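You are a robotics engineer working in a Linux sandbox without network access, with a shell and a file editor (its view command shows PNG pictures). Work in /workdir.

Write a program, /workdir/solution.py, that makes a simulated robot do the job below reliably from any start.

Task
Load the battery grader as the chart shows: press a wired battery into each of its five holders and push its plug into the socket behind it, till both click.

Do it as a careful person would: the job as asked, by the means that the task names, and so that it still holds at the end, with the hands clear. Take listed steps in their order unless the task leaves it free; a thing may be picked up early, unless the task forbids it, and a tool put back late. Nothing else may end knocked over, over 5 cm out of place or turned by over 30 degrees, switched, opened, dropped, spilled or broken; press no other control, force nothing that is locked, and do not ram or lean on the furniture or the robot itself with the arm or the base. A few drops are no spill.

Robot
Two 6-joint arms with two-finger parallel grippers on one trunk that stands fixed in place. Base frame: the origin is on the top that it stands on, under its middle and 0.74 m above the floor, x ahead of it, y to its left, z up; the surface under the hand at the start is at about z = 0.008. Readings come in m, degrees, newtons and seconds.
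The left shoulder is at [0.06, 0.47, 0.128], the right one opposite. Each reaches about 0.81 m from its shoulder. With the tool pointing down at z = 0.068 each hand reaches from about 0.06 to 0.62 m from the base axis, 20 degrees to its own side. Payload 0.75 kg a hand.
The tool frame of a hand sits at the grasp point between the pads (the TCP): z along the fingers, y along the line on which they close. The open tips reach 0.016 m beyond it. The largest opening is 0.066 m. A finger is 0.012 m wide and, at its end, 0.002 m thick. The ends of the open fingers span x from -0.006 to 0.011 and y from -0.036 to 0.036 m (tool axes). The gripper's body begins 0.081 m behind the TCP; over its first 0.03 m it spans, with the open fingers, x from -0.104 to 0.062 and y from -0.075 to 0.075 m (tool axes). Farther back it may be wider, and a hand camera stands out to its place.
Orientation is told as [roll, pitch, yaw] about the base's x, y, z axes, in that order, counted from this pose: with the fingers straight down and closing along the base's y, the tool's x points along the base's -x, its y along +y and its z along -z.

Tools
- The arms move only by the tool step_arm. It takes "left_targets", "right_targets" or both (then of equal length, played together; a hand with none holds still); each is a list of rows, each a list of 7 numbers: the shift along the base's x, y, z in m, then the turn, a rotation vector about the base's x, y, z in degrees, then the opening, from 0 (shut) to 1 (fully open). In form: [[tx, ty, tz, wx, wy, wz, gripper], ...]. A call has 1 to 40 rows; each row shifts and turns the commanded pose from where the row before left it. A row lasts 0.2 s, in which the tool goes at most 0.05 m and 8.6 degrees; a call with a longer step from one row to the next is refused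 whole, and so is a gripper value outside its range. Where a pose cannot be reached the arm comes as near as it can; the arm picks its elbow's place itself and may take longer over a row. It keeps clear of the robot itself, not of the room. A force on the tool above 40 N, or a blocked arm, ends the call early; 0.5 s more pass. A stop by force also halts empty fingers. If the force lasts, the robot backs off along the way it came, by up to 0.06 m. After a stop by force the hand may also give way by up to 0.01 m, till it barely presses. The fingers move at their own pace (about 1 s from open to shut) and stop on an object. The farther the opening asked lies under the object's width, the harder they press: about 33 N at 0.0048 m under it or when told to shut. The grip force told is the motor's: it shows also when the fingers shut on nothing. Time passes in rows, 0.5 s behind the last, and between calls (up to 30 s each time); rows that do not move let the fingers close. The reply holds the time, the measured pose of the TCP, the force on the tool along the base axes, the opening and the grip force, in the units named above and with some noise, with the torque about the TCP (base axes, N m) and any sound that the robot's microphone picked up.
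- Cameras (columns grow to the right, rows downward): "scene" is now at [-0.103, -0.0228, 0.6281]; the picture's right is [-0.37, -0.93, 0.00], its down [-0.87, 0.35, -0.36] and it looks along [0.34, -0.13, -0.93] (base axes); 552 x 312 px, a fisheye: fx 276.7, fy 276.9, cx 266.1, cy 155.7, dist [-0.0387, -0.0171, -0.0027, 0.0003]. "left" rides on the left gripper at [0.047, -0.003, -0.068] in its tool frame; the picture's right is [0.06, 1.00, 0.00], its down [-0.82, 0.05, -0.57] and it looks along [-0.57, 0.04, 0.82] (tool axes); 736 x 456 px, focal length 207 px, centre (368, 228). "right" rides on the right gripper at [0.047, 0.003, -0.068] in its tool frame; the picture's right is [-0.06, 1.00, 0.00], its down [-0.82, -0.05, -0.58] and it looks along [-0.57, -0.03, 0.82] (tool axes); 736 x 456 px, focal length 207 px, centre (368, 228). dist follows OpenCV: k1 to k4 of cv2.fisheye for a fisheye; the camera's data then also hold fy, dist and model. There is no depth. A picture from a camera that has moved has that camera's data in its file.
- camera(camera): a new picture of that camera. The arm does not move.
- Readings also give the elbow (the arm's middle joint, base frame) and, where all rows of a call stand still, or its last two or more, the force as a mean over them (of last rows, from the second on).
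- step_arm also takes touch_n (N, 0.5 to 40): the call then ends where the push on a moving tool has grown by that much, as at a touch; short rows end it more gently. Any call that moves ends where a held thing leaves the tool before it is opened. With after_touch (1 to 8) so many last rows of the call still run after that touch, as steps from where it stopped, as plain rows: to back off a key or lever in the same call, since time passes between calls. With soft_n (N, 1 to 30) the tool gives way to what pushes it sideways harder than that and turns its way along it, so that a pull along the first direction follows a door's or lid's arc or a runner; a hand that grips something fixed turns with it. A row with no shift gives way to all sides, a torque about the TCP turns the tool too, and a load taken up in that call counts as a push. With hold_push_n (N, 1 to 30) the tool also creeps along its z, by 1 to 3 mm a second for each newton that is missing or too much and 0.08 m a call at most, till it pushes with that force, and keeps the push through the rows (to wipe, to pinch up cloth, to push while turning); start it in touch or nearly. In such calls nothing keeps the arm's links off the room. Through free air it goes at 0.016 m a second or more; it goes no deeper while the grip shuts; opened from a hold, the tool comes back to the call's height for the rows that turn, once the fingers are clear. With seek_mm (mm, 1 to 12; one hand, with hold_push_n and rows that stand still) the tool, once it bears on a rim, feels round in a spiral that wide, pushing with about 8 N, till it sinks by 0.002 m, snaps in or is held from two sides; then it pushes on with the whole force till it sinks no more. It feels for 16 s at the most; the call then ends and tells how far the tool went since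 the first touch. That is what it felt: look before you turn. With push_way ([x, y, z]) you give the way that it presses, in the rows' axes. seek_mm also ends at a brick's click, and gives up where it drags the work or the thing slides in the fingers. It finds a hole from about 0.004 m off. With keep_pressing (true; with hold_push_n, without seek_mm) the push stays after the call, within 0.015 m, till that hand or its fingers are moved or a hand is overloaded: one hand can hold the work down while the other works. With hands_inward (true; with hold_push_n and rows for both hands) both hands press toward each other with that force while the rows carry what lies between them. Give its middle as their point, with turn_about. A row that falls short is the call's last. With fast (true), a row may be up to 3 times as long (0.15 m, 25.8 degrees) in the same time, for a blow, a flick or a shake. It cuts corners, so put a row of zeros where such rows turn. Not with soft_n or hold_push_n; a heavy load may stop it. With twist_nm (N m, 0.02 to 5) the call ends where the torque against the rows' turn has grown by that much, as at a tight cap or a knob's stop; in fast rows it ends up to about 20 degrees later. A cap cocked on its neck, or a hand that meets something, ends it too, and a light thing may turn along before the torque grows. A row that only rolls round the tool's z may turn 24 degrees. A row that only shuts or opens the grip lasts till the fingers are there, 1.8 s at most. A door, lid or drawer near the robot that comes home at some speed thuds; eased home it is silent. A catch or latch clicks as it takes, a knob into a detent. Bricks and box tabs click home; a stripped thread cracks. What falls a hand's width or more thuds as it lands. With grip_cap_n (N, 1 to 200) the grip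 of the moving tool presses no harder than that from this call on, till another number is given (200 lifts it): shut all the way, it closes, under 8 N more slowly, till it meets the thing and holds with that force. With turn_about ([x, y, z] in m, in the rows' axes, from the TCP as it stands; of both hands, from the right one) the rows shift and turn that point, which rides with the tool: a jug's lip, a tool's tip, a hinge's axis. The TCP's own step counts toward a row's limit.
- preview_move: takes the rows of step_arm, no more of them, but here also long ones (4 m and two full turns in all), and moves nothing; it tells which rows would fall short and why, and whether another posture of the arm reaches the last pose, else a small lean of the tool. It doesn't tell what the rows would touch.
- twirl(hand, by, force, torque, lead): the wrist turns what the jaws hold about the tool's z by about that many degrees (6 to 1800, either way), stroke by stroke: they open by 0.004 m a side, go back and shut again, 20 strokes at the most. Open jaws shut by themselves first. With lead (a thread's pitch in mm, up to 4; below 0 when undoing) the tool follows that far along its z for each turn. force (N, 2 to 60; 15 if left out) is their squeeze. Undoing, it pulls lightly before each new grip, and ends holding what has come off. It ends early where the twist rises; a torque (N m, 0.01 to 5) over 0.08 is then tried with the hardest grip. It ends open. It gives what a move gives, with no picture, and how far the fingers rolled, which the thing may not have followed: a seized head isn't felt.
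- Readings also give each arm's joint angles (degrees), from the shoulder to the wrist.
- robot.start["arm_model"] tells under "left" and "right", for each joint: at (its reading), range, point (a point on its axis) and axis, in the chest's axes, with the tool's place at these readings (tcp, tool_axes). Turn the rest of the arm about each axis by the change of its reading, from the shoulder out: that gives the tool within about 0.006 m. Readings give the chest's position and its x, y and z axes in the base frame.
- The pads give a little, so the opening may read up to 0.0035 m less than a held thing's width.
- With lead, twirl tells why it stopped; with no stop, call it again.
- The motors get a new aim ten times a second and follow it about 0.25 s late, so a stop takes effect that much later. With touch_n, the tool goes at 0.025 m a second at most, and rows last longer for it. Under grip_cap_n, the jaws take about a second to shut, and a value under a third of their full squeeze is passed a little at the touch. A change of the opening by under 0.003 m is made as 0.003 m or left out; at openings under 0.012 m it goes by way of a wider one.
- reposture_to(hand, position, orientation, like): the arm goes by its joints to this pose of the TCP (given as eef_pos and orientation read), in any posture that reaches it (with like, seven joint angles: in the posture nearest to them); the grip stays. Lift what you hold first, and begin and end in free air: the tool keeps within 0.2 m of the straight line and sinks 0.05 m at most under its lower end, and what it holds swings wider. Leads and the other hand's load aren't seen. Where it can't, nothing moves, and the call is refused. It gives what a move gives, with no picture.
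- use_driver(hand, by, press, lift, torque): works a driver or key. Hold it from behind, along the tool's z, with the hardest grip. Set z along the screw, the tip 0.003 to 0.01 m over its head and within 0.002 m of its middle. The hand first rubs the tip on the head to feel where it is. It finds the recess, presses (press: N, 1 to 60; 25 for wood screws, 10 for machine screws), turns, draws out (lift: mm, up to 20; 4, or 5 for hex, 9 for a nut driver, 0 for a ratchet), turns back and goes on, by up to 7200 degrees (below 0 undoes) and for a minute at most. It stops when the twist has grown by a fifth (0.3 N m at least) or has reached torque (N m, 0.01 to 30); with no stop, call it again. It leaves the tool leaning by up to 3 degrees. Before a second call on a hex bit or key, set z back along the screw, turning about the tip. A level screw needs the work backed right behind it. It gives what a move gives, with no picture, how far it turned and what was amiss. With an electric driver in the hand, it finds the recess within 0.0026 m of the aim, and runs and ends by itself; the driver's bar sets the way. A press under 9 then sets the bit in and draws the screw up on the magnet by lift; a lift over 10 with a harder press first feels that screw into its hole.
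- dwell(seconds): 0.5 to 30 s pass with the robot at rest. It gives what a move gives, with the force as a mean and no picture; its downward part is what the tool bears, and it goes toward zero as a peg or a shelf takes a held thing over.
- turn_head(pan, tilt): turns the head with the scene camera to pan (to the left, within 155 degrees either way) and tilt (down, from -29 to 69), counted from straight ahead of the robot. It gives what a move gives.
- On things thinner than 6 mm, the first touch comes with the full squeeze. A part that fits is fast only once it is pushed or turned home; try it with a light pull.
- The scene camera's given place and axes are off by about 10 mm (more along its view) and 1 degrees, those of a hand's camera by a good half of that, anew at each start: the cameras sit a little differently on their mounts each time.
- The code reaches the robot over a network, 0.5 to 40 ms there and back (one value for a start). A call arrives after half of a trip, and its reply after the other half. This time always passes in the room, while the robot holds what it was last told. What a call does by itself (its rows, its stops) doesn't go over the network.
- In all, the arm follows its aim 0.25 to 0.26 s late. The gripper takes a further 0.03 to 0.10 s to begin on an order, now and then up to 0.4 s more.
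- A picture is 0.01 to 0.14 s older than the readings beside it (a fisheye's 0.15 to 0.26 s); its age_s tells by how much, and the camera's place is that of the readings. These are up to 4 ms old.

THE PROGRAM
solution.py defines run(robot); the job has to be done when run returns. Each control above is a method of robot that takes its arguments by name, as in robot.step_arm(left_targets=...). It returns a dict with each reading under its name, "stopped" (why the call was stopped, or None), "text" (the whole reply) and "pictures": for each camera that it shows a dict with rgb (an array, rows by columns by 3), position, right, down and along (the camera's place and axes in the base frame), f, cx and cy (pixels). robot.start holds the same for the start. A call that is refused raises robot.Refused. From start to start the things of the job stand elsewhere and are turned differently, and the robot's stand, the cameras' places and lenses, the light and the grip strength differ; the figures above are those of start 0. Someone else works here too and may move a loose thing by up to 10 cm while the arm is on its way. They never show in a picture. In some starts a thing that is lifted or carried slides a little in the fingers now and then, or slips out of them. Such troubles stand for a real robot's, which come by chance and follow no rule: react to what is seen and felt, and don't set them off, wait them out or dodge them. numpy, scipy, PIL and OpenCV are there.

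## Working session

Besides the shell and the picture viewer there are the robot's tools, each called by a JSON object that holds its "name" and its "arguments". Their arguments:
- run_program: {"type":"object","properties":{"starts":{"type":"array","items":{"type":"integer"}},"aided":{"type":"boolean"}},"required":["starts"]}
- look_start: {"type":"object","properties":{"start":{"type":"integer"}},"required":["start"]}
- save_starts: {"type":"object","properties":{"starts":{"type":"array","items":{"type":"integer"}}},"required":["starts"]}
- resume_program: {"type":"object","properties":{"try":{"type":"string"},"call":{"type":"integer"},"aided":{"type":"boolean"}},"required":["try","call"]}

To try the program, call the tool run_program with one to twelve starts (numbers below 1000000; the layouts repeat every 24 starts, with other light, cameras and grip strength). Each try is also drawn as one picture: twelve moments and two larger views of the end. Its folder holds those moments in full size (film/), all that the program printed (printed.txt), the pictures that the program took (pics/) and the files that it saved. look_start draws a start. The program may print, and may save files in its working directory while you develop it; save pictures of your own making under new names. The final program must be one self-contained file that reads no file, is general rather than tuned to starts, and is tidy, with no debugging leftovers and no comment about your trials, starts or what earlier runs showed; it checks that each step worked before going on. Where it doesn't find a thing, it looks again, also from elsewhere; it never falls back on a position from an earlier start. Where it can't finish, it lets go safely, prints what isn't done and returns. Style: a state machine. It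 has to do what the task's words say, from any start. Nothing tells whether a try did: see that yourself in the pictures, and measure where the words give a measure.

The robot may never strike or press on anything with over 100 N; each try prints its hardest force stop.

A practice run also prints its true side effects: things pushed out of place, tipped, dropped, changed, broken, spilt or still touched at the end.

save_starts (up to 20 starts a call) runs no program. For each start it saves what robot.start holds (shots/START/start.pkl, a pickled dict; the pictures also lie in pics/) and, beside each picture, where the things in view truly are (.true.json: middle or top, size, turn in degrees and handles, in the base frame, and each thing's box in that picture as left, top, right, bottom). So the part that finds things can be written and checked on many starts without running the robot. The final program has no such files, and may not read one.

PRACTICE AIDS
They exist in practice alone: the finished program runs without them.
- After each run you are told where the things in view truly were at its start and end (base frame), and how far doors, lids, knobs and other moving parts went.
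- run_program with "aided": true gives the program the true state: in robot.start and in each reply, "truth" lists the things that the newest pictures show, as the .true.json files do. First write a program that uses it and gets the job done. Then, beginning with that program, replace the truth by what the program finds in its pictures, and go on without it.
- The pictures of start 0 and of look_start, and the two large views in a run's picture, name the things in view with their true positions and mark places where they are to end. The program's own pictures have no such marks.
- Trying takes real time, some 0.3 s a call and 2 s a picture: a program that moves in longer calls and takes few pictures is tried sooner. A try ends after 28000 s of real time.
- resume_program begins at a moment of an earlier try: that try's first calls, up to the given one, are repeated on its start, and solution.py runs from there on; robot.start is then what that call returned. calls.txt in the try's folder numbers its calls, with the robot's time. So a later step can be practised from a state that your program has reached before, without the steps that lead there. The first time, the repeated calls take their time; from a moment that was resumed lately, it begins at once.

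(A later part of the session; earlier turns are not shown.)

```bash
cd /workdir; cat src/e_job.py
```

```text
# ---------------------------------------------------------------------------- the job

State = Enum("State", "FIND_GRADER CALIBRATE PLAN SURVEY INSPECT CHOOSE FETCH PICK_CELL CARRY_CELL PRESS_CELL "
                      "FIND_PLUG PICK_PLUG CARRY_PLUG TOUCH_PANEL PUSH_PLUG CHECK FINISH")
SIDES = {"left": 1, "right": -1}
CHANNELS = (0, 1, 4, 3, 2)
TRIES = 5
TRAVEL_Z = 0.16
LIFT = 0.19
CELL_GRIP, PLUG_GRIP = (0.014, 0.021), (0.009, 0.0135)
# Forces of the pushes. A battery that does not click is slid to and fro, off the holder's end walls.
CELL_FORCES = np.array([(ahead, 0, -down) for down, ahead in (
    (0, 0), (0, 0), (3, 0), (7, 0), (11, 0), (15, 0), (20, 0), (16, 12), (21, 12), (16, -12), (21, -12), (25, 0), (31, 0))])
TOUCH_FORCES = np.outer((0, 0, 0, 0, 1, 2, 3), AHEAD)
PLUG_FORCES = np.outer((0, 0, 1, 3, 6, 10, 13, 16, 19, 22, 34), AHEAD)
# The battery's way down: how far behind and over its seat it is, and its pitch in degrees.
LAYING = ((0.055, 0.18, 15), (0.055, 0.15, 15), (0.028, 0.125, 15), (0.003, 0.085, 10), (-0.003, 0.045, 0), (0, 0.025, 0))
# The plug's way that lays a hanging battery down: how far ahead and how high it is, and its pitch in degrees.
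TOWING = ((0, 0.245, 20), (0, 0.21, 20), (0.06, 0.175, 20), (0.13, 0.11, 20), (0.19, 0.04, 10), (0.215, 0.02, 0), (0.25, 0.016, 0))
# Where to look at a place from: the fingertips' x and y from it and their height, yaw and tilt in degrees.
HIGH = ((0.10, 0.05, 0.15, 0, 10), (0.05, -0.05, 0.15, 0, 5))
STEEP = ((0.0, -0.04, 0.11, 0, 5), (0.045, 0, 0.11, 0, -5), (0.0, 0.04, 0.11, 0, 5))
SLANT = ((-0.06, -0.025, 0.12, 22, 20), (-0.07, 0, 0.14, 0, 12), (-0.06, 0.025, 0.12, -22, 20))


class Setback(Exception):
    """A step that did not work."""


def need(condition, trouble):
    if not condition:
        raise Setback(trouble)


def pitched(frame, angle):
    """The frame with its x axis raised by that angle."""
    return frame @ pose(rot((0, -angle, 0)))


def reversed_pose(frame):
    return frame @ flat_pose((0, 0, 0), np.pi)


def squared(held):
    """A held thing's pose in the tool frame, once the pads have centred and squared it."""
    x = unit(held[:3, 0] * (1, 0, 1))
    y = np.array([0, np.sign(held[1, 1]), 0])
    return pose(np.stack([x, y, np.cross(x, y)], axis=1), held[:3, 3] * (1, 0, 1))


def clearance(tool, opening):
    """How far the lower parts of the fingers stay over the bench and the grader."""
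    lines = np.concatenate(finger_lines(opening))
    points = apply(tool, np.linspace(lines[:, 0], lines[:, 1], 5))
    return np.min(points[..., 2] - ground(points, 1 * MM))


def plug_hold(plug):
    """The best hold on a plug, in its frame, that keeps the fingers clear; None if there is none."""
    corners = apply(plug, list(product(*PLUG_BODY.T)))
    plug = shifted(plug, z=max(np.max(ground(corners, -3 * MM) - corners[:, 2]), 0))
    choices = sorted(product((-4.5, -3, -1.5, 0), (0, 12, -12, 24, -24), (9, 7), (30, 38)),
                     key=lambda choice: choice[0] + abs(choice[1]) / 6)
    holds = (tip_pose((x * MM, 0, z * MM), 0, tilt * DEG, roll * DEG) for z, roll, x, tilt in choices)
    return next((hold for hold in holds if clearance(plug @ hold, 0.02) > -0.5 * MM), None)


class Battery:
    """A battery: where the survey saw it and, once it is inspected, its pose and its lead."""

    def __init__(self, spot):
        self.spot, self.inspected = spot, False
        self.pose = self.lead = None
        self.side = "left" if spot[1, 3] > 0 else "right"

    def tail(self):
        """Where its lead ends, in its own frame."""
        return apply(inv(self.pose), self.lead[-1])

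    def curled(self):
        """Whether its plug lies anywhere but straight ahead of it."""
        return np.linalg.norm(self.tail()[:2] - (0.17, 0)) > 0.035

    def tucked(self):
        """Whether its lead runs back so close to it that the holder would trap the lead."""
        x, y, z = apply(inv(self.pose), self.lead[3:]).T
        return np.any((np.abs(x) < CELL_HALF - 0.005) & (np.hypot(y, z) < 0.015) & (z < 0.004))

    def lies_under(self, other):
        """Whether lifting this one would drag the other: of two crossed leads, the shorter arm is on top."""
        for one, two, lead_low in ((self, other, True), (other, self, False)):
            local = apply(inv(two.pose), one.lead[2:])
            over = (np.abs(local[:, 0]) < CELL_HALF) & (np.abs(local[:, 1]) < CELL_R / 2)
            if over.any():
                return (local[over, 2].mean() < CELL_R / 2) == lead_low
        gaps = np.linalg.norm(self.lead[:, None, :2] - other.lead[:, :2], axis=2)
        mine, theirs = np.unravel_index(np.argmin(gaps), gaps.shape)
        return gaps.min() < 0.005 and theirs < mine


class Job:
    """The state machine: each state's method does one step, checks it, and names the next state."""

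    def __init__(self, robot):
        self.robot = robot
        self.hands = {side: Hand(robot, side) for side in SIDES}
        self.hand = self.hands["left"]
        self.scene_fix = None
        self.loose, self.seated, self.plugged = [], {}, set()
        self.battery = self.channel = self.plug = self.lead = self.held = None
        self.goal, self.failures, self.bad_spots = "setup", Counter(), []
        self.pushes = 0

    # Getting about.

    def rise(self, hand, height=TRAVEL_Z):
        if hand.tip()[2] < height - 0.02:
            hand.move(shifted(hand.tool(), z=height - hand.tip()[2]))

    def park(self, hand):
        """Take a hand out of the other's way and out of the scene camera's view."""
        place = apply(hand.stand, (0.28, 0.47 * SIDES[hand.side], 0.2))
        if np.linalg.norm(hand.tip() - place) > 0.03:
            self.rise(hand)
            hand.opening = FULL_OPENING
            hand.move(tip_pose(place))

    def take(self, hand):
        """Go on with this hand."""
        for other in self.hands.values():
            if other is not hand:
                self.park(other)
        self.hand = hand

    def holds(self, widths):
        return self.hand.opening == 0 and widths[0] < self.hand.value("width") < widths[1]

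    # Looking.

    def scene(self, pan):
        """A picture of the scene camera, with the camera's place as the robot tells it."""
        self.robot.turn_head(pan=pan, tilt=68)
        view = View(self.robot.camera(camera="scene")["pictures"]["scene"])
        view.camera = view.told
        return view

    def look_at(self, place, stations):
        """Pictures of a place from those of the stations that the hand gets to."""
        self.rise(self.hand, 0.13)
        self.hand.opening = FULL_OPENING
        views = [self.hand.look_from(tip_pose((place[0] + x, place[1] + y, z), yaw * DEG, tilt * DEG))
                 for x, y, z, yaw, tilt in stations]
        return [view for view in views if view is not None]

    def new_spots(self, view, known):
        """The loose batteries in a picture that are not among the known ones."""
        taken = known + [seat_pose(channel) for channel in self.seated]
        cells = find_cells(view, (-0.08, 0), (0.33, 0.66), 2 * MM)
        return [cell for cell in cells if abs(apply(inv(self.hand.stand), cell[:3, 3])[1]) < 0.6
                and all(distance(cell, other) > 0.018 for other in taken)]

    def see_cell(self, view, guess, radius, heights):
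        """The pose of the battery that lies nearest to a guess, or None."""
        fits = []
        for height in heights:
            cells = find_cells(view, guess[:2, 3], (radius + 0.04,) * 2, 1.5 * MM, height)
            if cells:
                cell = min(cells, key=lambda cell: distance(cell, guess))
                cell = cell if cell[:3, 0] @ guess[:3, 0] > 0 else reversed_pose(cell)
                spread = [1e-4, (3 if height < 0.015 else 12) * DEG, 10 * DEG, 0.005, 0.005, 0.005]
                fits.append(Fit(view, cell_outline, view.camera, cell, spread, (8, 5, 3, 2)))
        best = max(fits, key=lambda fit: fit.count, default=None)
        return best.pose if best and best.count >= 25 else None

    def follow_lead(self, views, cell):
        """A battery's lead and the score of the trace. Adds pictures while in doubt."""
        for more in (True, True, False):
            lead, score = trace_lead(views, cell)
            unseen = sum(view.shows(lead) for view in views) < 2
            note("lead", len(views), round(score, 2), unseen.sum(), apply(inv(cell), lead[-1]).round(3))
            if not more or score > 0.2 and unseen.sum() < 3:
                return lead, score
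            views += self.look_at(lead[unseen].mean(axis=0) if unseen.sum() >= 3 else lead[len(lead) // 2], STEEP)

    def see_held_cell(self):
        """Find how the battery now lies in the hand."""
        hand = self.hand
        need(self.holds(CELL_GRIP), "the battery has slipped out")
        view = hand.look()
        hand.find_grader(view)
        spread = [1e-4, 3 * DEG, 1.5 * DEG, 0.005, 0.001, 0.003]
        fits = [Fit(view, cell_outline, hand.mount, self.held @ pose(None, (x, 0, 0)), spread, (12, 6, 3, 2))
                for x in (0, -0.008, 0.008)]
        fit = max(fits, key=lambda fit: fit.count)
        note("held cell", pp(inv(self.held) @ fit.pose), [f.count for f in fits])
        need(fit.count >= 25, "the battery is not seen between the fingers")
        self.held = fit.pose

    def see_held_plug(self):
        """Find how the plug now lies in the hand."""
        hand = self.hand
        need(self.holds(PLUG_GRIP), "the plug has slipped out")
        view = hand.look()
        hand.find_grader(view)
        spread = [1 * DEG, 4 * DEG, 1 * DEG, 1 * MM, 0.5 * MM, 1.5 * MM]
        guesses = [shifted(self.held, x=x, z=z) for x, z in 2 * MM * np.array([(0, 0), (1, 0), (-1, 0), (0, 1), (0, -1)])]
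        fits = [Fit(view, held_plug_outline, hand.mount, guess, spread, (5, 3, 2), PLUG_BODY.mean(axis=0)) for guess in guesses]
        fit = max(fits, key=lambda fit: fit.count // 3)
        note("held plug", pp(inv(self.held) @ fit.pose), [f.count for f in fits], "at", pp(inv(socket_pose(self.channel)) @ hand.tool() @ fit.pose))
        keep("held", hand.tool() @ fit.pose, [view])
        need(fit.count >= 15, "the plug is not seen between the fingers")
        self.held = fit.pose

    # Setting up.

    def find_grader(self):
        for hand in self.hands.values():
            self.park(hand)
        for pan in (0, 20, -20):
            view = self.scene(pan)
            row = find_holder_row(view, (0.28, 0), (0.3, 0.4))
            if row is not None:
                self.scene_fix = righted(view.told, row) @ inv(view.told)
                for hand in self.hands.values():
                    hand.stand = inv(flat_pose((*row[0], 0), row[1]))
                return State.CALIBRATE
        raise Setback("the grader is not in sight")

    def calibrate(self):
        for hand in self.hands.values():
            side = SIDES[hand.side]
            self.take(hand)
            pictures = [View(self.robot.start["pictures"][hand.side])]
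            for x, y, z in ((0.015, 0.10, 0.17), (0.02, 0.06, 0.21), (0.0, 0.13, 0.20), (0.04, 0.08, 0.24)):
                hand.move(tip_pose((x, side * y, z)))
                pictures.append(hand.look())
                if not any(hand.find_mount(view) for view in pictures):
                    continue
                view = pictures[-1]
                view.camera = hand.tool() @ hand.mount
                row = find_holder_row(view, (0, 0), (0.12, 0.25))
                if row is not None and hand.find_grader(view, righted(view.camera, row), (8, 5, 3, 2)):
                    break
            else:
                raise Setback(f"the {hand.side} camera does not find the grader")
            for place, yaw, tilt in (((0.02, 0.12, 0.08), -0.5, 0.3), ((0, 0.10, 0.06), 0, 0), ((0.06, 0.08, 0.06), 0, 0.6)):
                if hand.move(tip_pose(np.multiply(place, (1, side, 1)), side * yaw, tilt)):
                    hand.find_grader(hand.look(), reaches=(12, 6, 3, 2))
        return State.PLAN

    def plan(self):
        """Batteries come first, then the plugs of curled leads, then the others; what has failed often waits."""
        unplugged = [channel for channel in CHANNELS if channel in self.seated and channel not in self.plugged]
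        goals = ["battery"] * (len(self.seated) < len(CHANNELS))
        goals += sorted(unplugged, key=lambda channel: not self.seated[channel].curled())
        goals = [goal for goal in goals if self.failures[goal] < TRIES * (2 if goal == "battery" else 1)]
        if not goals:
            return State.CHECK
        self.goal = min(goals, key=lambda goal: self.failures[goal] // (TRIES if goal == "battery" else 2))
        return State.SURVEY if self.goal == "battery" else State.FIND_PLUG

    # The batteries.

    def survey(self):
        """Find the loose batteries; what is known of one that has not moved is kept."""
        for hand in self.hands.values():
            self.park(hand)
        spots = []
        for pan in (0, 35, -35):
            if len(spots) + len(self.seated) < len(CHANNELS):
                view = self.scene(pan)
                view.camera = self.scene_fix @ view.told
                spots += self.new_spots(view, spots)
        for side, x, y in [(side, x, y) for side in SIDES for x in (-0.1, 0.1) for y in (0.1, 0.35)]:
            if not spots or self.failures["battery"] > 2 and len(spots) + len(self.seated) < len(CHANNELS):
                self.take(self.hands[side])
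                for view in self.look_at((x, SIDES[side] * y), ((0, 0, 0.22, 0, 0),)):
                    spots += self.new_spots(view, spots)
        need(spots, "no loose battery is in sight")
        self.loose = [next((known for known in self.loose if distance(known.spot, spot) < 0.005
                            and abs(known.spot[:3, 0] @ spot[:3, 0]) > 0.99), Battery(spot)) for spot in spots]
        return State.INSPECT

    def inspect(self):
        """Find each new battery's pose, the end from which its lead leaves, and the lead."""
        for battery in sorted(self.loose, key=lambda battery: battery.spot[1, 3]):
            if battery.inspected:
                continue
            self.take(self.hands[battery.side])
            heights = (CELL_R, 0.025, TOP_Z + CELL_R) if ground(battery.spot[:3, 3], 0.04) else (CELL_R,)
            views = self.look_at(battery.spot[:3, 3], HIGH + STEEP)
            cells = (self.see_cell(view, battery.spot, 0.05, heights) for view in views[::-1])
            cell = next((cell for cell in cells if cell is not None), None)
            if cell is None:
                continue
            ends = cell, reversed_pose(cell)
            odds = [root_odds(views, end) for end in ends]
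            note("cell", pp(cell), np.round(odds, 2))
            if max(odds) > max(min(odds), 0) + 0.15:
                battery.pose = ends[np.argmax(odds)]
                battery.lead, score = self.follow_lead(views, battery.pose)
                battery.inspected = score > 0.15
< truncated lines 304-321 >
...   known = [battery for battery in self.loose if battery.lead is not None]
        if not known:
            self.loose = []
            raise Setback("no loose battery and its lead can be made out")
        battery = min(known, key=lambda one: (self.troubles_at(one), sum(one.lies_under(two) for two in known if two is not one),
                                              one.curled(), abs(one.pose[1, 3])))
        free = [channel for channel in range(len(CHANNELS)) if channel not in self.seated]
        for other in known:
            if other is not battery and other.curled() and len(free) > 1:
                free.remove(self.holder_for_curled(other, free))
        mates = sum(other.side == battery.side and not other.curled() for other in known)
        inward = free[::SIDES[battery.side]]
        nearest = inward[:mates][::-1] + inward[mates:]
        self.channel = (self.holder_for_curled(battery, free) if battery.curled()
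                        else min(nearest, key=lambda channel: self.failures["holder", channel] // 2))
        self.battery = battery
        self.loose.remove(battery)
        self.take(self.hands[battery.side])
        note("chose", pp(battery.pose), battery.tail().round(3), "->", self.channel, [(i, j) for i, a in enumerate(known) for j, b in enumerate(known) if a is not b and a.lies_under(b)])
        self.bad_spots.append(battery.pose)
        tries = self.troubles_at(battery)
        return State.FETCH if tries % 3 == 0 or battery.tucked() and tries < 3 else State.PICK_CELL

    def open_strip(self):
        """The near end of a strip of bench beside the grader that is clear of the other batteries."""
        hand = self.hand
        others = [apply(other.spot, np.outer((-1, 0, 1), CELL_HALF * AHEAD)) for other in self.loose]
        others = np.vstack([[(9, 9, 9)]] + others + [other.lead for other in self.loose if other.lead is not None])
        x = apply(hand.stand, (0.24, 0, 0))[0]
        near = others[np.abs(others[:, 0] - x - 0.13) < 0.17, 1]
        lanes = SIDES[hand.side] * np.arange(0.26, 0.42, 0.02)
        return x, max(lanes, key=lambda y: np.min(np.abs(near - y), initial=0.05))

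    def fetch(self):
        """Lift a battery by its plug, which pulls its lead straight, and lay it out on open bench."""
        hand, lead = self.hand, self.battery.lead
        self.failures["battery"] += 1
        self.plug, score = locate_plug(self.look_at(lead[-1], STEEP), lead)
        need(score > 60, "the plug is not in sight")
        self.grasp_plug()
        x, y = self.open_strip()
        towing = [pitched(flat_pose((x + ahead, y, z), 0), pitch * DEG) for ahead, z, pitch in TOWING]
        start, yaw = self.plug[:3, 3], heading(self.plug)
        for share in (1, 0.5, 0):
            lifting = [pitched(flat_pose((*(start + min(t, share) * (lead[0] - start))[:2], z), (1 - t) * yaw), t * 20 * DEG)
                       for t, z in ((0, start[2] + 0.02), (0.5, 0.11), (1, 0.16), (1, TOWING[0][1]))]
            path = [frame @ inv(self.held) for frame in lifting + towing]
            if hand.reaches(*path):
                break
        need(hand.move(*path, pace=0.012), "the battery is caught")
        need(self.holds(PLUG_GRIP), "the plug has slipped out")
        hand.grip(0.024)
        hand.move(shifted(hand.tool(), z=0.03), pace=0.015)
        return State.SURVEY

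    def holding(self, cell, held):
        """The tool pose that has the battery at `cell`, rolled about its axis as far as the reach demands."""
        tools = [cell @ pose(rot((-SIDES[self.hand.side] * roll * DEG, 0, 0))) @ inv(held) for roll in range(0, 45, 3)]
        return next((tool for tool in tools if self.hand.stretch(tool) < 0.95), tools[-1])

    def laying_path(self, held):
        """Tool poses that set the hanging plug on top of the grader and end just over the holder."""
        seat = seat_pose(self.channel)
        return [self.holding(pitched(shifted(seat, x=x, z=z), pitch * DEG), held) for x, z, pitch in LAYING]

    def pick_cell(self):
        hand, cell = self.hand, self.battery.pose
        self.rise(hand)
        hand.opening = 0.04
        for tilt in (15, 25, 5, -10):
            hold = tip_pose((0.002, 0, -0.003), 0, tilt * DEG)
            grasp = cell @ hold
            if hand.reaches(shifted(grasp, z=0.12), grasp, shifted(grasp, z=LIFT), *self.laying_path(inv(hold)),
                            self.holding(seat_pose(self.channel), inv(hold))):
                break
        else:
            self.failures["holder", self.channel] += 1
            return State.FETCH
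        need(hand.move(shifted(grasp, z=0.12), shifted(grasp, z=0.04)), "the way to the battery is blocked")
        for opening in (0.034, 0.028):
            seen = self.see_cell(hand.look(), cell, 0.02, (cell[2, 3],))
            need(seen is not None and distance(seen, cell) < 0.02 and seen[:3, 0] @ cell[:3, 0] > 0.95,
                 "the battery is no longer where it was")
            cell, hand.opening = seen, opening
            hand.settle(shifted(cell @ hold, z=0.02), 1.5 * MM, 3)
        hand.settle(cell @ hold, 1 * MM, 4)
        need(np.linalg.norm(hand.tip() - apply(cell @ hold, TIP)) < 0.005, "the fingers do not get around the battery")
        hand.grip(0)
        need(self.holds(CELL_GRIP), "the fingers missed the battery")
        self.held = squared(inv(hand.tool()) @ cell)
        return State.CARRY_CELL

    def carry_cell(self):
        """Lift the battery until its lead hangs free of all others, and bring it over its holder."""
        hand = self.hand
        path = self.laying_path(self.held)
        for poses, pace in (([shifted(hand.tool(), z=LIFT)], 0.012), (path[:1], 0.025), (path[1:], 0.015)):
            need(hand.move(*poses, pace=pace), "the way to the holder is blocked")
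            need(self.holds(CELL_GRIP), "the battery has slipped out")
        return State.PRESS_CELL

    def press_cell(self):
        hand, seat = self.hand, shifted(seat_pose(self.channel), x=1 * MM)  # the arm swings back as it presses
        for _ in range(2):
            self.see_held_cell()
            hand.move(shifted(self.holding(seat, self.held), z=0.024), pace=0.015)
            self.see_held_cell()
            target, middle = self.holding(seat, self.held), self.held[:3, 3]
            need(hand.approach(shifted(target, z=0.012), middle, DOWN, 0.008), "the battery does not get over its holder")
            if hand.press(target, middle, DOWN, CELL_FORCES):
                self.seated[self.channel] = self.battery
                self.failures["battery"] = 0
                hand.grip(0.03)
                hand.move(shifted(hand.tool(), z=0.03), pace=0.015)
                return State.PLAN
            self.failures["holder", self.channel] += 1
            hand.move(shifted(target, z=0.03), pace=0.015)
        raise Setback("the battery did not click into its holder")

    # The plugs.

    def plugging_path(self, plug, held):
        """Tool poses that swing a plug round its lead's root, unwinding the lead, to the front of its socket.

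        The plug comes in a little askew, so that the lead bows away from the middle of the grader.
        """
        root = apply(seat_pose(self.channel), (CELL_HALF, 0, 0))
        side = 1 if self.channel < 3 else -1
        reach, ways = plug[:2, 3] - root[:2], np.diff(self.lead[::3], axis=0)
        yaw = np.unwrap(np.r_[0, np.arctan2(ways[:, 1], ways[:, 0]), heading(plug)])[-1]
        bearing = np.unwrap(np.r_[0, np.arctan2(*(self.lead[3:, :2] - root[:2]).T[::-1]), np.arctan2(*reach[::-1])])[-1]
        path = []
        if plug[0, 3] < PANEL_X - 0.01 or plug[2, 3] < TOP_Z:
            for t in np.linspace(1, 0, int(max(abs(yaw), abs(bearing)) / 0.5) + 2):
                radius = 0.055 + t * (min(np.linalg.norm(reach), 0.11) - 0.055)
                place = root[:2] + radius * np.array([np.cos(t * bearing), np.sin(t * bearing)])
                path.append(flat_pose((*place, 0.065), t * yaw))
        else:
            path = [pitched(flat_pose((x, root[1] + side * 0.008, z), -side * 20 * DEG), pitch * DEG)
                    for x, z, pitch in ((0.125, 0.078, 15), (0.088, 0.07, 5))]
        lifted = shifted(plug, *(-0.006 * plug[:2, 0]), 0.012)
        return [frame @ inv(held) for frame in [lifted] + path + [flat_pose((0.082, root[1], 0.04), 0)]]

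    def find_plug(self):
        """Follow a seated battery's lead to its plug, and choose the hand for it."""
        self.channel = self.goal
        seat, socket, battery = seat_pose(self.channel), socket_pose(self.channel), self.seated[self.channel]
        hands = sorted(self.hands.values(), key=lambda hand: hand.stretch(socket @ tip_pose((0, 0, 0), 0, 30 * DEG)))
        self.take(hands[0])
        middle = apply(seat, (battery.tail() + (CELL_HALF, 0, 0)) / 2)
        views = self.look_at(middle, STEEP) if battery.tail()[0] < 0.09 else self.look_at((0.15, middle[1]), SLANT)
        need(len(views) > 1, "the lead cannot be looked at")
        for stations in (None, STEEP, SLANT):
            if stations:
                views += self.look_at(self.lead[-1], stations)
            self.lead = self.follow_lead(views, seat)[0]
            self.plug, score = locate_plug(views, self.lead)
            note("plug", len(views), pp(self.plug), round(score))
            keep("plug", self.plug, views)
            if score > 80:
                break
        need(score > 60, "the plug is not in sight")
        hold = plug_hold(self.plug)
        need(hold is not None, "there is no room for the fingers at the plug")
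        for hand in hands:
            if all(hand.stretch(tool) < 0.97 and hand.joints_for(tool) is not None
                   for tool in [self.plug @ hold] + self.plugging_path(self.plug, inv(hold))):
                self.take(hand)
                return State.PICK_PLUG
        raise Setback("the plug is out of reach")

    def grasp_plug(self):
        hand = self.hand
        hold = plug_hold(self.plug)
        need(hold is not None, "there is no room for the fingers at the plug")
        hand.opening = 0.03
        before = self.plug @ hold @ pose(None, (0, 0, -0.02))
        above = shifted(before, z=max(0.03, 0.11 - apply(before, TIP)[2]))
        need(hand.reaches(above, self.plug @ hold), "the plug is out of reach")
        need(hand.move(above, before), "the way to the plug is blocked")
        for gap in (0.008, 0):
            view = hand.look()
            plug, score = fit_plug([view], self.plug, np.r_[5 * DEG, 4 * DEG, 4 * DEG, 1.5 * MM, 1.5 * MM, 1.5 * MM])
            note("pregrasp", pp(plug), round(score), pp(hold))
            keep("pregrasp", plug, [view])
            need(score > 40, "the plug is no longer where it was")
            self.plug, hand.opening = plug, 0.022
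            hold = hold if plug_hold(plug) is None else plug_hold(plug)
            hand.settle(plug @ hold @ pose(None, (0, 0, -gap)), 1 * MM, 4)
        hand.grip(0)
        need(self.holds(PLUG_GRIP), "the fingers missed the plug")
        self.held = squared(inv(hand.tool()) @ self.plug)

    def pick_plug(self):
        self.grasp_plug()
        return State.CARRY_PLUG

    def carry_plug(self):
        need(self.hand.move(*self.plugging_path(self.plug, self.held), pace=0.012), "the way to the socket is blocked")
        self.see_held_plug()
        self.pushes = 0
        return State.TOUCH_PANEL

    def nose_at(self, depth, height=0):
        """The tool pose that has the plug's nose that deep in the panel and that far over the socket's middle."""
        return shifted(socket_pose(self.channel), x=PLUG_BODY[1, 0] - NOSE_TIP[0] + depth, z=height) @ inv(self.held)

    def touch_panel(self):
        """A picture tells only along which ray the plug lies; a light touch over the socket tells how far."""
        hand, nose = self.hand, apply(self.held, NOSE_TIP)
        need(hand.approach(self.nose_at(-0.003, 0.005), nose, AHEAD, 0.010), "the plug does not get to the panel")
        hand.press(self.nose_at(0.005, 0.005), nose, AHEAD, TOUCH_FORCES, stay=True)
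        self.see_held_plug()
        eye, edge = apply(hand.tool(), hand.mount[:3, 3]), apply(hand.tool() @ self.held, PLUG_NOSE[1] * (1, 0, 1))
        shift = (edge - eye) * (PANEL_X - edge[0]) / (edge - eye)[0]
        note("touch", shift / MM)
        self.held = shifted(self.held, *(hand.tool()[:3, :3].T @ shift))
        hand.relax()
        need(np.linalg.norm(shift) < 0.006, "the plug does not touch the panel where it should")
        return State.PUSH_PLUG

    def push_plug(self):
        hand, nose = self.hand, apply(self.held, NOSE_TIP)
        need(hand.approach(self.nose_at(-0.001), nose, AHEAD, 0.012), "the plug does not get to its socket")
        self.pushes += 1
        if not hand.press(self.nose_at(0.007), nose, AHEAD, PLUG_FORCES):
            need(self.pushes < 3, "the plug did not click into its socket")
            hand.move(self.nose_at(-0.012), pace=0.01)
            self.see_held_plug()
            return State.TOUCH_PANEL
        self.plugged.add(self.channel)
        hand.grip(0.022)
        hand.move(hand.tool() @ pose(None, (0, 0, -0.03)), pace=0.015)
        return State.PLAN

    # The end, and setbacks.

    def check(self):
        return State.FINISH

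    def finish(self):
        for hand in self.hands.values():
            self.park(hand)

    def let_go(self):
        """Set down what the hand holds, a battery on the bench and a plug on top of the grader, and draw back."""
        hand = self.hand
        hand.relax()
        if self.holds(CELL_GRIP):
            place = flat_pose((-0.02, 0.26 * SIDES[hand.side], CELL_R + 0.001), 0)
            self.rise(hand, LIFT)
            hand.move(*(shifted(place, x=x, z=z) @ inv(self.held) for x, z in ((0.1, LIFT), (0.08, 0.12), (0, 0.02))), pace=0.02)
            hand.settle(place @ inv(self.held), 2 * MM, 3)
        elif self.holds(PLUG_GRIP) and self.goal != "battery":
            y = CHANNEL_Y[self.channel]
            hand.move(*(pitched(flat_pose((x, y, z), 0), pitch * DEG) @ inv(self.held)
                        for x, z, pitch in ((0.085, 0.04, 0), (0.09, 0.075, 10), (0.145, 0.076, 20))), pace=0.012)
        if hand.opening == 0:
            hand.grip(0.028)
        hand.move(hand.tool() @ pose(None, (0, 0, -0.025)), pace=0.015)
        self.rise(hand)

    def step(self, state):
        """Run one state, and give the next."""
        try:
            return getattr(self, state.name.lower())()
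        except (Setback, self.robot.Refused) as trouble:
            print(f"{state.name}: {trouble}")
            self.failures[self.goal] += 1
            self.let_go()
            if self.goal == "setup":
                return State.FIND_GRADER if self.failures["setup"] < TRIES else State.FINISH
            return State.PLAN


def run(robot):
    job, state = Job(robot), State.FIND_GRADER
    while state is not None:
        state = job.step(state)
```

```bash
cd /workdir; cat src/b_vision.py src/b_wlead.py src/b_xplug.py
```

```text
# ---------------------------------------------------------------------------- pictures

class View:
    """A picture with its lens, and the colour layers that the edge fits use."""

    def __init__(self, picture):
        self.rgb = np.asarray(picture["rgb"], np.float32)
        self.focal = np.array([picture["f"], picture.get("fy", picture["f"])])
        self.centre = np.array([picture["cx"], picture["cy"]]) - 0.5
        self.fisheye = picture.get("dist") if picture.get("model") == "fisheye" else None
        axes = np.stack([picture[name] for name in ("right", "down", "along")], axis=1)
        self.told = pose(Rotation.from_matrix(axes).as_matrix(), picture["position"])
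        self.camera = None
        self.cover = np.zeros(self.rgb.shape[:2], bool)
        self.smooth = cv2.GaussianBlur(self.rgb, (0, 0), 0.7)

    def pixels(self, points):
        """Where points of the camera's frame show in the picture."""
        flat = points[..., :2] / np.maximum(points[..., 2:], 1e-4)
        if self.fisheye is not None:
            radius = np.maximum(np.linalg.norm(flat, axis=-1, keepdims=True), 1e-9)
            angle = np.arctan(radius)
            bend = 1 + sum(k * angle ** (2 * i + 2) for i, k in enumerate(self.fisheye))
            flat = flat * angle * bend / radius
        return flat * self.focal + self.centre

    def colours(self, pixels):
        """The colours at a grid of pixel positions; black outside of the picture."""
        grid = np.clip(pixels, -9, 9999).astype(np.float32)
        return cv2.remap(self.smooth, grid[..., 0], grid[..., 1], cv2.INTER_LINEAR)

    def contains(self, pixels, margin=3):
        size = np.array(self.rgb.shape[1::-1])
        return np.all((pixels > margin) & (pixels < size - 1 - margin), axis=-1)

    def shows(self, points):
        """Which world points lie in the picture and not behind the fingers."""
        pixels = self.pixels(apply(inv(self.camera), points))
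        inside = self.contains(pixels)
        columns, rows = np.moveaxis((pixels * inside[..., None]).astype(int), -1, 0)
        return inside & ~self.cover[rows, columns]

    def plan(self, middle, half, height, step):
        """The level plane at that height as seen from above, and the place of each pixel."""
        xs, ys = (m + np.arange(-h, h + step / 2, step) for m, h in zip(middle, half))
        places = np.stack(np.meshgrid(xs, ys, indexing="ij"), axis=-1)
        points = np.dstack([places, np.full(places.shape[:2], height)])
        return self.colours(self.pixels(apply(inv(self.camera), points))), places


def grey(rgb):
    return rgb.mean(axis=-1)


def blueness(rgb):
    return (rgb[..., 2] - rgb[..., 0]) / (grey(rgb) + 20)


def yellowness(rgb):
    return ((rgb[..., 0] + rgb[..., 1]) / 2 - rgb[..., 2]) / (grey(rgb) + 20)


def redness(rgb):
    return (rgb[..., 0] - rgb[..., 1]) / (grey(rgb) + 20)


# Kinds of edges: colour weights that rise outward, and a test of the colours inside and outside.
DARK, YELLOW, BLUE, WHITE = range(4)
EDGE_WEIGHTS = np.array([[1 / 3, 1 / 3, 1 / 3], [-0.5, -0.5, 1], [1, 0, -1], [-0.2, -0.3, -0.5]])
EDGE_TESTS = (
    lambda inside, outside: (grey(inside) < 0.7 * grey(outside)) & (blueness(inside) < 0.35),
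    lambda inside, outside: (yellowness(inside) > 0.4) & (grey(outside) > 0.7 * grey(inside)),
    lambda inside, outside: (blueness(inside) > 0.4) & (blueness(outside) < 0.6 * blueness(inside)),
    lambda inside, outside: grey(inside) > grey(outside) + 4,
)


def sampled(segments):
    """Edge points with direction, outward side and kind, from (from, to, outward, kind, count)."""
    rows = [np.r_[np.add(a, t * np.subtract(b, a)), np.subtract(b, a), outward, kind]
            for a, b, outward, kind, count in segments for t in (np.arange(count) + 0.5) / count]
    return np.array(rows)


def find_edges(view, edges, seen, reach):
    """Look across each edge point for its edge: which were found, where, and the normals."""
    points = apply(seen, edges[:, :3])
    here = view.pixels(points)
    along, outward = (view.pixels(points + 1e-4 * unit(edges[:, i:i + 3]) @ seen[:3, :3].T) - here
                      for i in (3, 6))
    along = unit(along)
    normal = along[:, ::-1] * (1, -1)
    normal *= np.where(np.sum(normal * outward, axis=1) < 0, -1, 1)[:, None]
    kind = edges[:, 9].astype(int)
    offsets = np.arange(-reach - 2.5, reach + 2.6, 0.5)
    line = here[:, None] + normal[:, None] * offsets[:, None]
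    strips = [view.colours(line + side * along[:, None]) for side in (-1, 0, 1)]
    colours = sum(strips) / 3
    level = np.einsum("nkc,nc->nk", colours, EDGE_WEIGHTS[kind])
    rise = level[:, 2:] - level[:, :-2]
    before, peak, after = rise[:, 3:-5], rise[:, 4:-4], rise[:, 5:-3]
    crosswise = np.einsum("nkc,nc->nk", strips[2] - strips[0], EDGE_WEIGHTS[kind])[:, 5:-5] / 2
    good = (peak >= before) & (peak > after) & (peak > 2.5) & (np.abs(crosswise) < 0.6 * peak + 1)
    for index, test in enumerate(EDGE_TESTS):
        rows = kind == index
        good[rows] &= test(colours[rows, 1:-9], colours[rows, 9:-1])
    best = np.argmax(good * peak / (1 + (offsets[5:-5] / reach) ** 2), axis=1)
    pick = np.arange(len(best)), best
    bend = np.minimum(before[pick] - 2 * peak[pick] + after[pick], -1e-6)
    offset = offsets[5:-5][best] + np.clip(0.25 * (before[pick] - after[pick]) / bend, -0.5, 0.5)
    found = good[pick] & (points[:, 2] > 0.015) & view.contains(here, reach / 2 + 3)
    return found, here + normal * offset[:, None], normal


class Fit:
    """A model laid onto its edges in a picture.

    The model's frame is given in a reference frame, in which the camera stands at `camera`.
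    `spread` holds the doubt of the guess, as standard deviations of a nudge in the model's axes.
    """

    def __init__(self, view, outline, camera, guess, spread, reaches, pivot=(0, 0, 0)):
        start = inv(camera) @ guess
        prior = np.diag(1 / np.square(spread))
        step = np.zeros(6)
        for reach in reaches:
            seen = start @ self._motion(step, pivot)
            edges = outline(inv(seen)[:3, 3])
            found, target, normal = find_edges(view, edges, seen, reach)
            points, target, normal = edges[found, :3], target[found], normal[found]
            scale = max(reach / 5, 0.4)
            for _ in range(4):
                seen = start @ self._motion(step, pivot)
                local = apply(seen, points)
                miss = np.sum((view.pixels(local) - target) * normal, axis=1)
                lateral = normal * view.focal / local[:, 2:]
                depth = -np.sum(lateral * local[:, :2], axis=1) / local[:, 2]
                slope = np.c_[lateral, depth] @ seen[:3, :3]
                jacobian = np.c_[np.cross(points - pivot, slope), slope]
                weight = 1 / (1 + (miss / scale) ** 2) / (1.5 * scale) ** 2
                self.information = jacobian.T @ (jacobian * weight[:, None]) + prior
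                step -= np.linalg.solve(self.information, jacobian.T @ (weight * miss) + prior @ step)
        self.step = step
        self.pose = guess @ self._motion(step, pivot)
        self.matched = edges[found][np.abs(miss) < 0.8]
        self.count = len(self.matched)
        self.doubt = np.sqrt(np.diag(np.linalg.inv(self.information)))

    @staticmethod
    def _motion(step, pivot):
        turn = rot(step[:3])
        return pose(turn, pivot + step[3:] - turn @ pivot)


def grader_outline(eye):
    """The outlines of the holders' bases, of the sockets' yellow marks and of their holes."""
    half_x, half_y = HOLDER_HALF
    segments = []
    for y in CHANNEL_Y:
        for side in (1, -1):
            edge = y + side * half_y
            z = PLATE_Z if side * (eye[1] - edge) > 0 else HOLDER_Z
            segments.append(((-0.018, edge, z), (0.018, edge, z), (0, side, 0), DARK, 7))
            end = side * half_x
            if side * (eye[0] - end) > 0:
                segments.append(((end, y - 0.011, PLATE_Z), (end, y + 0.011, PLATE_Z), (side, 0, 0), DARK, 6))
            for (wide, high), kind, count in ((MARK_HALF, YELLOW, 5), (HOLE_HALF, DARK, 2)):
                for sense in (np.array([0, 1, 0]), np.array([0, 0, 1])):
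                    middle = np.array([PANEL_X, y, SOCKET_Z]) + side * sense * (0, wide, high)
                    run = 0.75 * (1 - sense) * (0, wide, high)
                    segments.append((middle - run, middle + run, side * sense, kind, count))
    return sampled(segments)


def finger_lines(width):
    """For each finger at that opening, in the tool frame: its inner, end and outer edge."""
    lines = np.array([[(-1.4, -0.2, 16.2), (-13.0, 3.0, -14.3)], [(-1.4, -0.2, 16.2), (8.5, -0.2, 16.0)],
                      [(8.5, 1.4, 16.0), (12.9, 9.9, -4.2)]]) * MM + (0, width / 2, 0)
    return lines, lines * (1, -1, 1)


def finger_outline(width):
    segments = []
    for side, lines in zip((1, -1), finger_lines(width)):
        for (a, b), outward, count in zip(lines, ((0, -side, 0), (0, -side, 0), (1, side, 0)), (12, 6, 10)):
            segments.append((a + 0.12 * (b - a), b - 0.12 * (b - a), outward, DARK, count))
    edges = sampled(segments)
    return lambda eye: edges


def finger_cover(view, mount, width):
    """The part of a hand's picture that its own fingers hide."""
    cover = np.zeros(view.rgb.shape[:2], np.uint8)
    for lines in finger_lines(width):
        inner, _, outer = view.pixels(apply(inv(mount), lines))
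        far = [line[0] + 2000 * unit(line[1] - line[0]) for line in (inner, outer)]
        cv2.fillConvexPoly(cover, np.round([far[0], inner[0], outer[0], far[1]]).astype(np.int32), 1)
    return cv2.dilate(cover, np.ones((5, 5), np.uint8)) > 0


def cell_outline(eye):
    """The outline of a battery as seen from eye."""
    toward = np.arctan2(eye[2], eye[1])
    spread = np.arccos(min(CELL_R / np.hypot(eye[1], eye[2]), 0.99))
    axis = np.array([1.0, 0, 0])
    segments = []
    for side in (1, -1):
        angle = toward + side * spread
        out = np.array([0, np.cos(angle), np.sin(angle)])
        segments.append((CELL_R * out - 0.029 * axis, CELL_R * out + 0.029 * axis, out, BLUE, 20))
        facing = side * eye[0] > CELL_HALF
        for angle in toward + np.pi * facing + np.linspace(-1, 1, 9):
            out = np.array([0, np.cos(angle), np.sin(angle)])
            rim = (CELL_R - 0.0003) * out + side * (CELL_HALF - 0.0003) * axis
            run = 1e-4 * np.cross(axis, out)
            segments.append((rim - run, rim + run, out if facing else side * axis, BLUE, 1))
    return sampled(segments)


def blobs(mask, places):
    """Middle, direction, length and width of each patch of a plan's mask."""
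    labels, count = ndimage.label(mask)
    found = []
    for index, box in enumerate(ndimage.find_objects(labels)):
        points = places[box][labels[box] == index + 1]
        if len(points) > 12:
            values, vectors = np.linalg.eigh(np.cov(points.T))
            width, length = np.sqrt(12 * np.maximum(values, 0))
            found.append((points.mean(axis=0), np.arctan2(vectors[1, 1], vectors[0, 1]), length, width))
    return found


def find_cells(view, middle, half, step, height=CELL_R):
    """Level poses of the batteries that show around a place, each either way round."""
    rgb, places = view.plan(middle, half, height, step)
    blue = np.clip((blueness(rgb) - 0.3) / 0.3, 0, 1)
    count = int(0.045 / step)
    offsets = (np.indices((2 * count + 1,) * 2).transpose(1, 2, 0) - count) * step
    yaws = np.arange(-90, 90, 6) * DEG
    kernels = []
    for yaw in yaws:
        along, across = np.abs(offsets @ rot((0, 0, yaw))[:2, :2]).transpose(2, 0, 1)
        inside = (along < 0.03) & (across < 0.007)
        around = (along < 0.043) & (across < 0.018) & ((along > 0.036) | (across > 0.012))
        kernels.append(inside / inside.sum() - 0.7 * around / around.sum())
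    cells = []
    while len(cells) < 8:
        scores = np.array([cv2.filter2D(blue, -1, kernel) for kernel in kernels])
        turn, *peak = np.unravel_index(np.argmax(scores), scores.shape)
        if scores.max() < 0.5:
            break
        cells.append(flat_pose((*places[tuple(peak)], height), yaws[turn]))
        along, across = np.abs((places - cells[-1][:2, 3]) @ cells[-1][:2, :2]).transpose(2, 0, 1)
        blue[(along < 0.036) & (across < 0.01)] = 0
    return cells


def find_holder_row(view, middle, half):
    """Middle, yaw and apparent scale of the row of five holders in view.camera's frame, or None."""
    rgb, places = view.plan(middle, half, HOLDER_Z, 1.5 * MM)
    level = grey(rgb)
    dark = (level > 0) & (level < 0.55 * ndimage.maximum_filter(ndimage.uniform_filter(level, 5), 25))
    spots = np.array([b[0] for b in blobs(dark & (blueness(rgb) < 0.35), places)
                      if 0.06 < b[2] < 0.105 and 0.02 < b[3] < 0.048]).reshape(-1, 2)
    best = None
    for first in spots:
        for last in spots:
            span = first - last
            scale = np.linalg.norm(span) / np.ptp(CHANNEL_Y)
            if not 0.85 < scale < 1.18 or span[1] < 2 * abs(span[0]):
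                continue
            row = last + np.linspace(0, 1, 5)[:, None] * span
            miss = np.linalg.norm(row[:, None] - spots, axis=2).min(axis=1).max()
            beside = view.colours(view.pixels(apply(inv(view.camera), np.c_[
                row - (0.05 * scale, 0), np.full(5, PLATE_Z)])[None]))
            if miss < 0.008 and np.median(grey(beside)) > 50 and (best is None or row[2, 0] < best[0][0]):
                best = row[2], np.arctan2(-span[0], span[1]), scale
    return best


def righted(camera, row):
    """The camera's world pose that puts a row of holders, seen from `camera`, where it belongs."""
    middle, yaw, scale = row
    world = inv(flat_pose((*middle, HOLDER_Z), yaw)) @ camera
    return pose(world[:3, :3], world[:3, 3] / scale + (0, 0, HOLDER_Z))



LEAD_STEP = 0.004
BENDS = np.array([(0.0, 0.0)] + [(angle * np.cos(turn), angle * np.sin(turn))
                                 for ring, angle in enumerate(np.array([7, 15, 27, 45]) * DEG)
                                 for turn in (np.arange(8) + ring / 2) * np.pi / 4])


def lead_odds(view):
    """For each pixel, the log odds that a red lead shows there; zero where a finger or a battery may hide it."""
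    level = np.clip(100 * redness(view.smooth) + 100, 0, 255)
    ridge = np.maximum(level - np.maximum(cv2.medianBlur(level.astype(np.uint8), 21), 100), 0) / 100
    odds = np.log(0.3 + 3 * ridge / (ridge + 0.3))
    blue = ndimage.maximum_filter(blueness(view.smooth), 3) > 0.4
    return np.where(view.cover | blue & (odds < 0), 0, odds).astype(np.float32)


def read_at(view, layer, points):
    """A layer's values where a grid of world points shows; zero outside of the picture."""
    grid = np.clip(view.pixels(apply(inv(view.camera), points)), -9, 9999).astype(np.float32)
    return cv2.remap(layer, grid[..., 0], grid[..., 1], cv2.INTER_LINEAR)


def root_odds(views, cell):
    """The mean log odds that a lead leaves a battery's +x end."""
    stubs = apply(cell, MM * GRID[GRID[:, 0] == 0][:, None] + np.outer(CELL_HALF + MM * np.arange(1.5, 6), AHEAD))
    odds = [read_at(view, lead_odds(view), stubs) for view in views]
    return np.max(np.mean(np.sum(odds, axis=0) / np.maximum(np.count_nonzero(odds, axis=0), 1), axis=1))


def trace_lead(views, cell):
    """Follow the lead from a battery's +x end through several pictures, by a beam search.

    Gives the points along the lead, and the mean log odds of a step in one picture.
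    """
    layers = [lead_odds(view) for view in views]
    places = apply(cell, (CELL_HALF, 0, 0) + 1.5 * MM * GRID[GRID[:, 0] == 0])
    ways = np.tile(cell[:3, 0], (len(places), 1))
    scores, trails = np.zeros(len(places)), places[:, None]
    best = -np.inf, None
    for step in range(1, int(LEAD_LENGTH[1] / LEAD_STEP) + 1):
        bends = BENDS * (1.6 if step < 5 else 1)
        across = unit(np.cross(ways, (0.01, 0.02, 1)))
        aside = bends[:, :1] * across[:, None] + bends[:, 1:] * np.cross(ways, across)[:, None]
        angle = np.linalg.norm(bends, axis=1)
        turned = np.cos(angle)[:, None] * ways[:, None] + np.sinc(angle / np.pi)[:, None] * aside
        ends = places[:, None] + LEAD_STEP * turned
        odds = [sum(read_at(view, layer, ends - back * turned) for back in (0, LEAD_STEP / 2)) / 2
                for view, layer in zip(views, layers)]
        seen = np.count_nonzero(odds, axis=0)
        mean = np.sum(odds, axis=0) / np.maximum(seen, 2) - 0.25 * (seen == 0)
        local = apply(inv(cell), ends)
        inside = (np.abs(local[..., 0]) < CELL_HALF) & (np.linalg.norm(local[..., 1:], axis=2) < CELL_R - 1.5 * MM)
        total = (scores[:, None] + mean + 0.5 * np.minimum(np.min(odds, axis=0), 0) - (inside | (ends[..., 2] < -3 * MM))
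                 - np.log1p((np.linalg.norm(BENDS, axis=1) / (25 * DEG)) ** 2)).ravel()
        order = np.argsort(-total)[:6000]
        ends, turned = ends.reshape(-1, 3), turned.reshape(-1, 3)
        bins = np.round(np.c_[ends[order] / (1.2 * MM), turned[order] * 2]).astype(np.int64) @ 1000 ** np.arange(6)
        keep = order[np.sort(np.unique(bins, return_index=True)[1])[:600]]
        places, ways, scores = ends[keep], turned[keep], total[keep]
        trails = np.concatenate([trails[keep // len(BENDS)], places[:, None]], axis=1)
        if step * LEAD_STEP >= LEAD_LENGTH[0] and scores[0] > best[0]:
            best = scores[0], trails[0]
    return best[1], best[0] / len(best[1])


def plug_samples():
    """Points on the plug's edges (place, direction, both faces' normals) and on its faces."""
    edges, faces, axes = [], [], np.eye(3)
    for box in (PLUG_BODY, PLUG_NOSE):
        middle, half = box.mean(axis=0), (box[1] - box[0]) / 2
        for a, b, c in ((0, 1, 2), (1, 2, 0), (2, 0, 1)):
            run, first, second = axes[[a, b, c]] * half
            count = round(half[a] / (1.3 * MM))
            for u, v in ((1, 1), (1, -1), (-1, 1), (-1, -1)):
                corner = middle + u * first + v * second
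                if box is PLUG_BODY or corner[0] > box[0, 0] + MM:
                    edges += [np.r_[corner + t * run, axes[a], u * axes[b], v * axes[c]]
                              for t in 0.7 * np.linspace(-1, 1, count)]
                inward = (0.5 * (u * first + v * second) + (box is PLUG_NOSE and a > 0) * axes[0] * 1.2 * MM)
                faces += [middle + side * run + inward for side in (1, -1)]
    return np.array(edges, np.float32), np.array(faces, np.float32)


PLUG_EDGES, PLUG_FACES = plug_samples()
PLUG_TAIL = np.float32([(-1, 0, 0), (-2.5, 0, 0), (-4, 0, 0)]) * MM


def unhidden(points, eyes):
    """For each eye, which of the points in the plug's frame the plug does not hide."""
    rays = 1 / (eyes[:, None] - points + 1e-9)
    free = True
    for low, high in np.float32([PLUG_BODY, PLUG_NOSE]):
        near, far = (low + 1e-5 - points) * rays, (high - 1e-5 - points) * rays
        free = free & (np.maximum(np.minimum(near, far).max(axis=2), 0) > np.maximum(near, far).min(axis=2))
    return free


class PlugSight:
    """Tells how well poses of a plug agree with one picture."""

    def __init__(self, view, blur):
        self.view = view
        white = np.percentile(grey(view.smooth), 90)
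        level = cv2.GaussianBlur(view.rgb[..., 1:].mean(axis=2), (0, 0), blur) / white
        self.slopes = np.dstack(np.gradient(level)[::-1]).astype(np.float32) * blur
        colour = np.maximum(np.abs(redness(view.smooth)), np.abs(blueness(view.smooth) + 0.07))
        pale = np.clip((grey(view.smooth) / white - 0.2) / 0.15, 0, 1) * np.clip((0.25 - colour) / 0.1, 0, 1)
        self.layers = np.dstack([pale, lead_odds(view), ~view.cover]).astype(np.float32)

    def scores(self, turns, places):
        camera = self.view.camera
        eyes = np.einsum("nij,ni->nj", turns, camera[:3, 3] - places).astype(np.float32)
        turns, places = camera[:3, :3].T @ turns, (places - camera[:3, 3]) @ camera[:3, :3]

        def project(points):
            return np.clip(self.view.pixels(points @ turns.transpose(0, 2, 1) + places[:, None]), -9, 9999).astype(np.float32)

        def read(layers, grid):
            return cv2.remap(layers, grid[..., 0], grid[..., 1], cv2.INTER_LINEAR)

        points = PLUG_EDGES[:, :3]
        grid = project(points)
        run = project(points + MM * PLUG_EDGES[:, 3:6]) - grid
        size = np.linalg.norm(run, axis=2) + 1e-6
        slope = read(self.slopes, grid)
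        across = np.abs(slope[..., 0] * run[..., 1] - slope[..., 1] * run[..., 0]) / size
        along = np.abs(np.sum(slope * run, axis=2)) / size
        rays = unit(eyes[:, None] - points)
        facing = np.minimum(*(np.sum(rays * PLUG_EDGES[:, i:i + 3], axis=2) for i in (6, 9)))
        weight = unhidden(points, eyes) * read(self.layers, grid)[..., 2] * np.where(facing > 0, np.minimum(facing / 0.3, 1), 1)
        total = np.sum(weight * size * (np.log((across + 0.008) / (along + 0.008)) + 0.3 * np.log1p(across / 0.008) - 0.4), axis=1)
        scale = self.view.focal[0] * MM / np.linalg.norm(eyes, axis=1)
        grid = project(PLUG_FACES)
        pale, _, open_ = read(self.layers, grid).transpose(2, 0, 1)
        rough = np.log1p(np.linalg.norm(read(self.slopes, grid), axis=2) / 0.03)
        total -= scale * np.sum(unhidden(PLUG_FACES, eyes) * open_ * (3 * (1 - pale) + rough), axis=1)
        return total + 2 * scale * np.sum(unhidden(PLUG_TAIL, eyes) * read(self.layers, project(PLUG_TAIL))[..., 1], axis=1)


def fit_plug(views, guess, spread, blurs=(2, 1.3, 0.8), count=900):
    """The plug's pose that suits the pictures best, by a cross-entropy search, and its score.

    `spread` is the doubt of the guess: turns about the plug's middle and shifts, in its own axes.
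    """
    random = np.random.default_rng(0)
    middle = PLUG_BODY.mean(axis=0)
    steps = random.normal(size=(3 * count, 6))
    for blur in blurs:
        sights = [PlugSight(view, blur) for view in views]
        for _ in range(3):
            turns = Rotation.from_rotvec(steps[:, :3] * spread[:3]).as_matrix()
            places = apply(guess, middle + steps[:, 3:] * spread[3:] - turns @ middle)
            turns = guess[:3, :3] @ turns
            scores = sum(sight.scores(turns, places) for sight in sights)
            best = np.argsort(np.sum(steps ** 2, axis=1) - scores)[:40]
            elite = steps[best]
            scatter = random.multivariate_normal(np.zeros(6), np.cov(elite.T) / 3 + (0.04 * blur) ** 2 * np.eye(6), count)
            steps = np.vstack([elite, elite[np.arange(count) % 40] + scatter])
    return pose(turns[best[0]], places[best[0]]), scores[best[0]]


def held_plug_outline(eye):
    """The edges of a plug between the fingers that show in any light: tip, rear face's sides, lead's root."""
    (_, wide, high), (tip, nose_wide, nose_high) = PLUG_BODY[1], PLUG_NOSE[1]
    return sampled([((tip, -0.8 * nose_wide, nose_high), (tip, 0.8 * nose_wide, nose_high), (0, 0, 1), WHITE, 8),
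                    ((0, -1.6 * MM, ROOT_Z), (0, 1.6 * MM, ROOT_Z), (0, 0, 1), DARK, 6)]
                   + [((0, side * wide, -0.4 * high), (0, side * wide, 0.8 * high), (0, side, 0), WHITE, 5) for side in (1, -1)])


def locate_plug(views, lead):
    """The pose and score of the plug at the far end of a traced lead."""
    around = apply(pointing(lead[-1], lead[-1] - lead[-6]), MM * GRID[::6] * (7, 3, 2) + (0.008, 0, 0))
    views = sorted(views, key=lambda view: np.linalg.norm(view.camera[:3, 3] - lead[-1]) - view.shows(around).mean())[:3]
    spread = np.r_[25 * DEG, 14 * DEG, 14 * DEG, 3 * MM, 2 * MM, 2 * MM]
    ends = range(len(lead) - 1, int(LEAD_LENGTH[0] / LEAD_STEP) - 1, -2)
    fits = [fit_plug(views, pointing(lead[end], lead[end] - lead[end - 5]), spread, (1.6,), 400) for end in ends]
    return fit_plug(views, max(fits, key=lambda fit: fit[1])[0], spread / 2, (1.3, 0.8))
```

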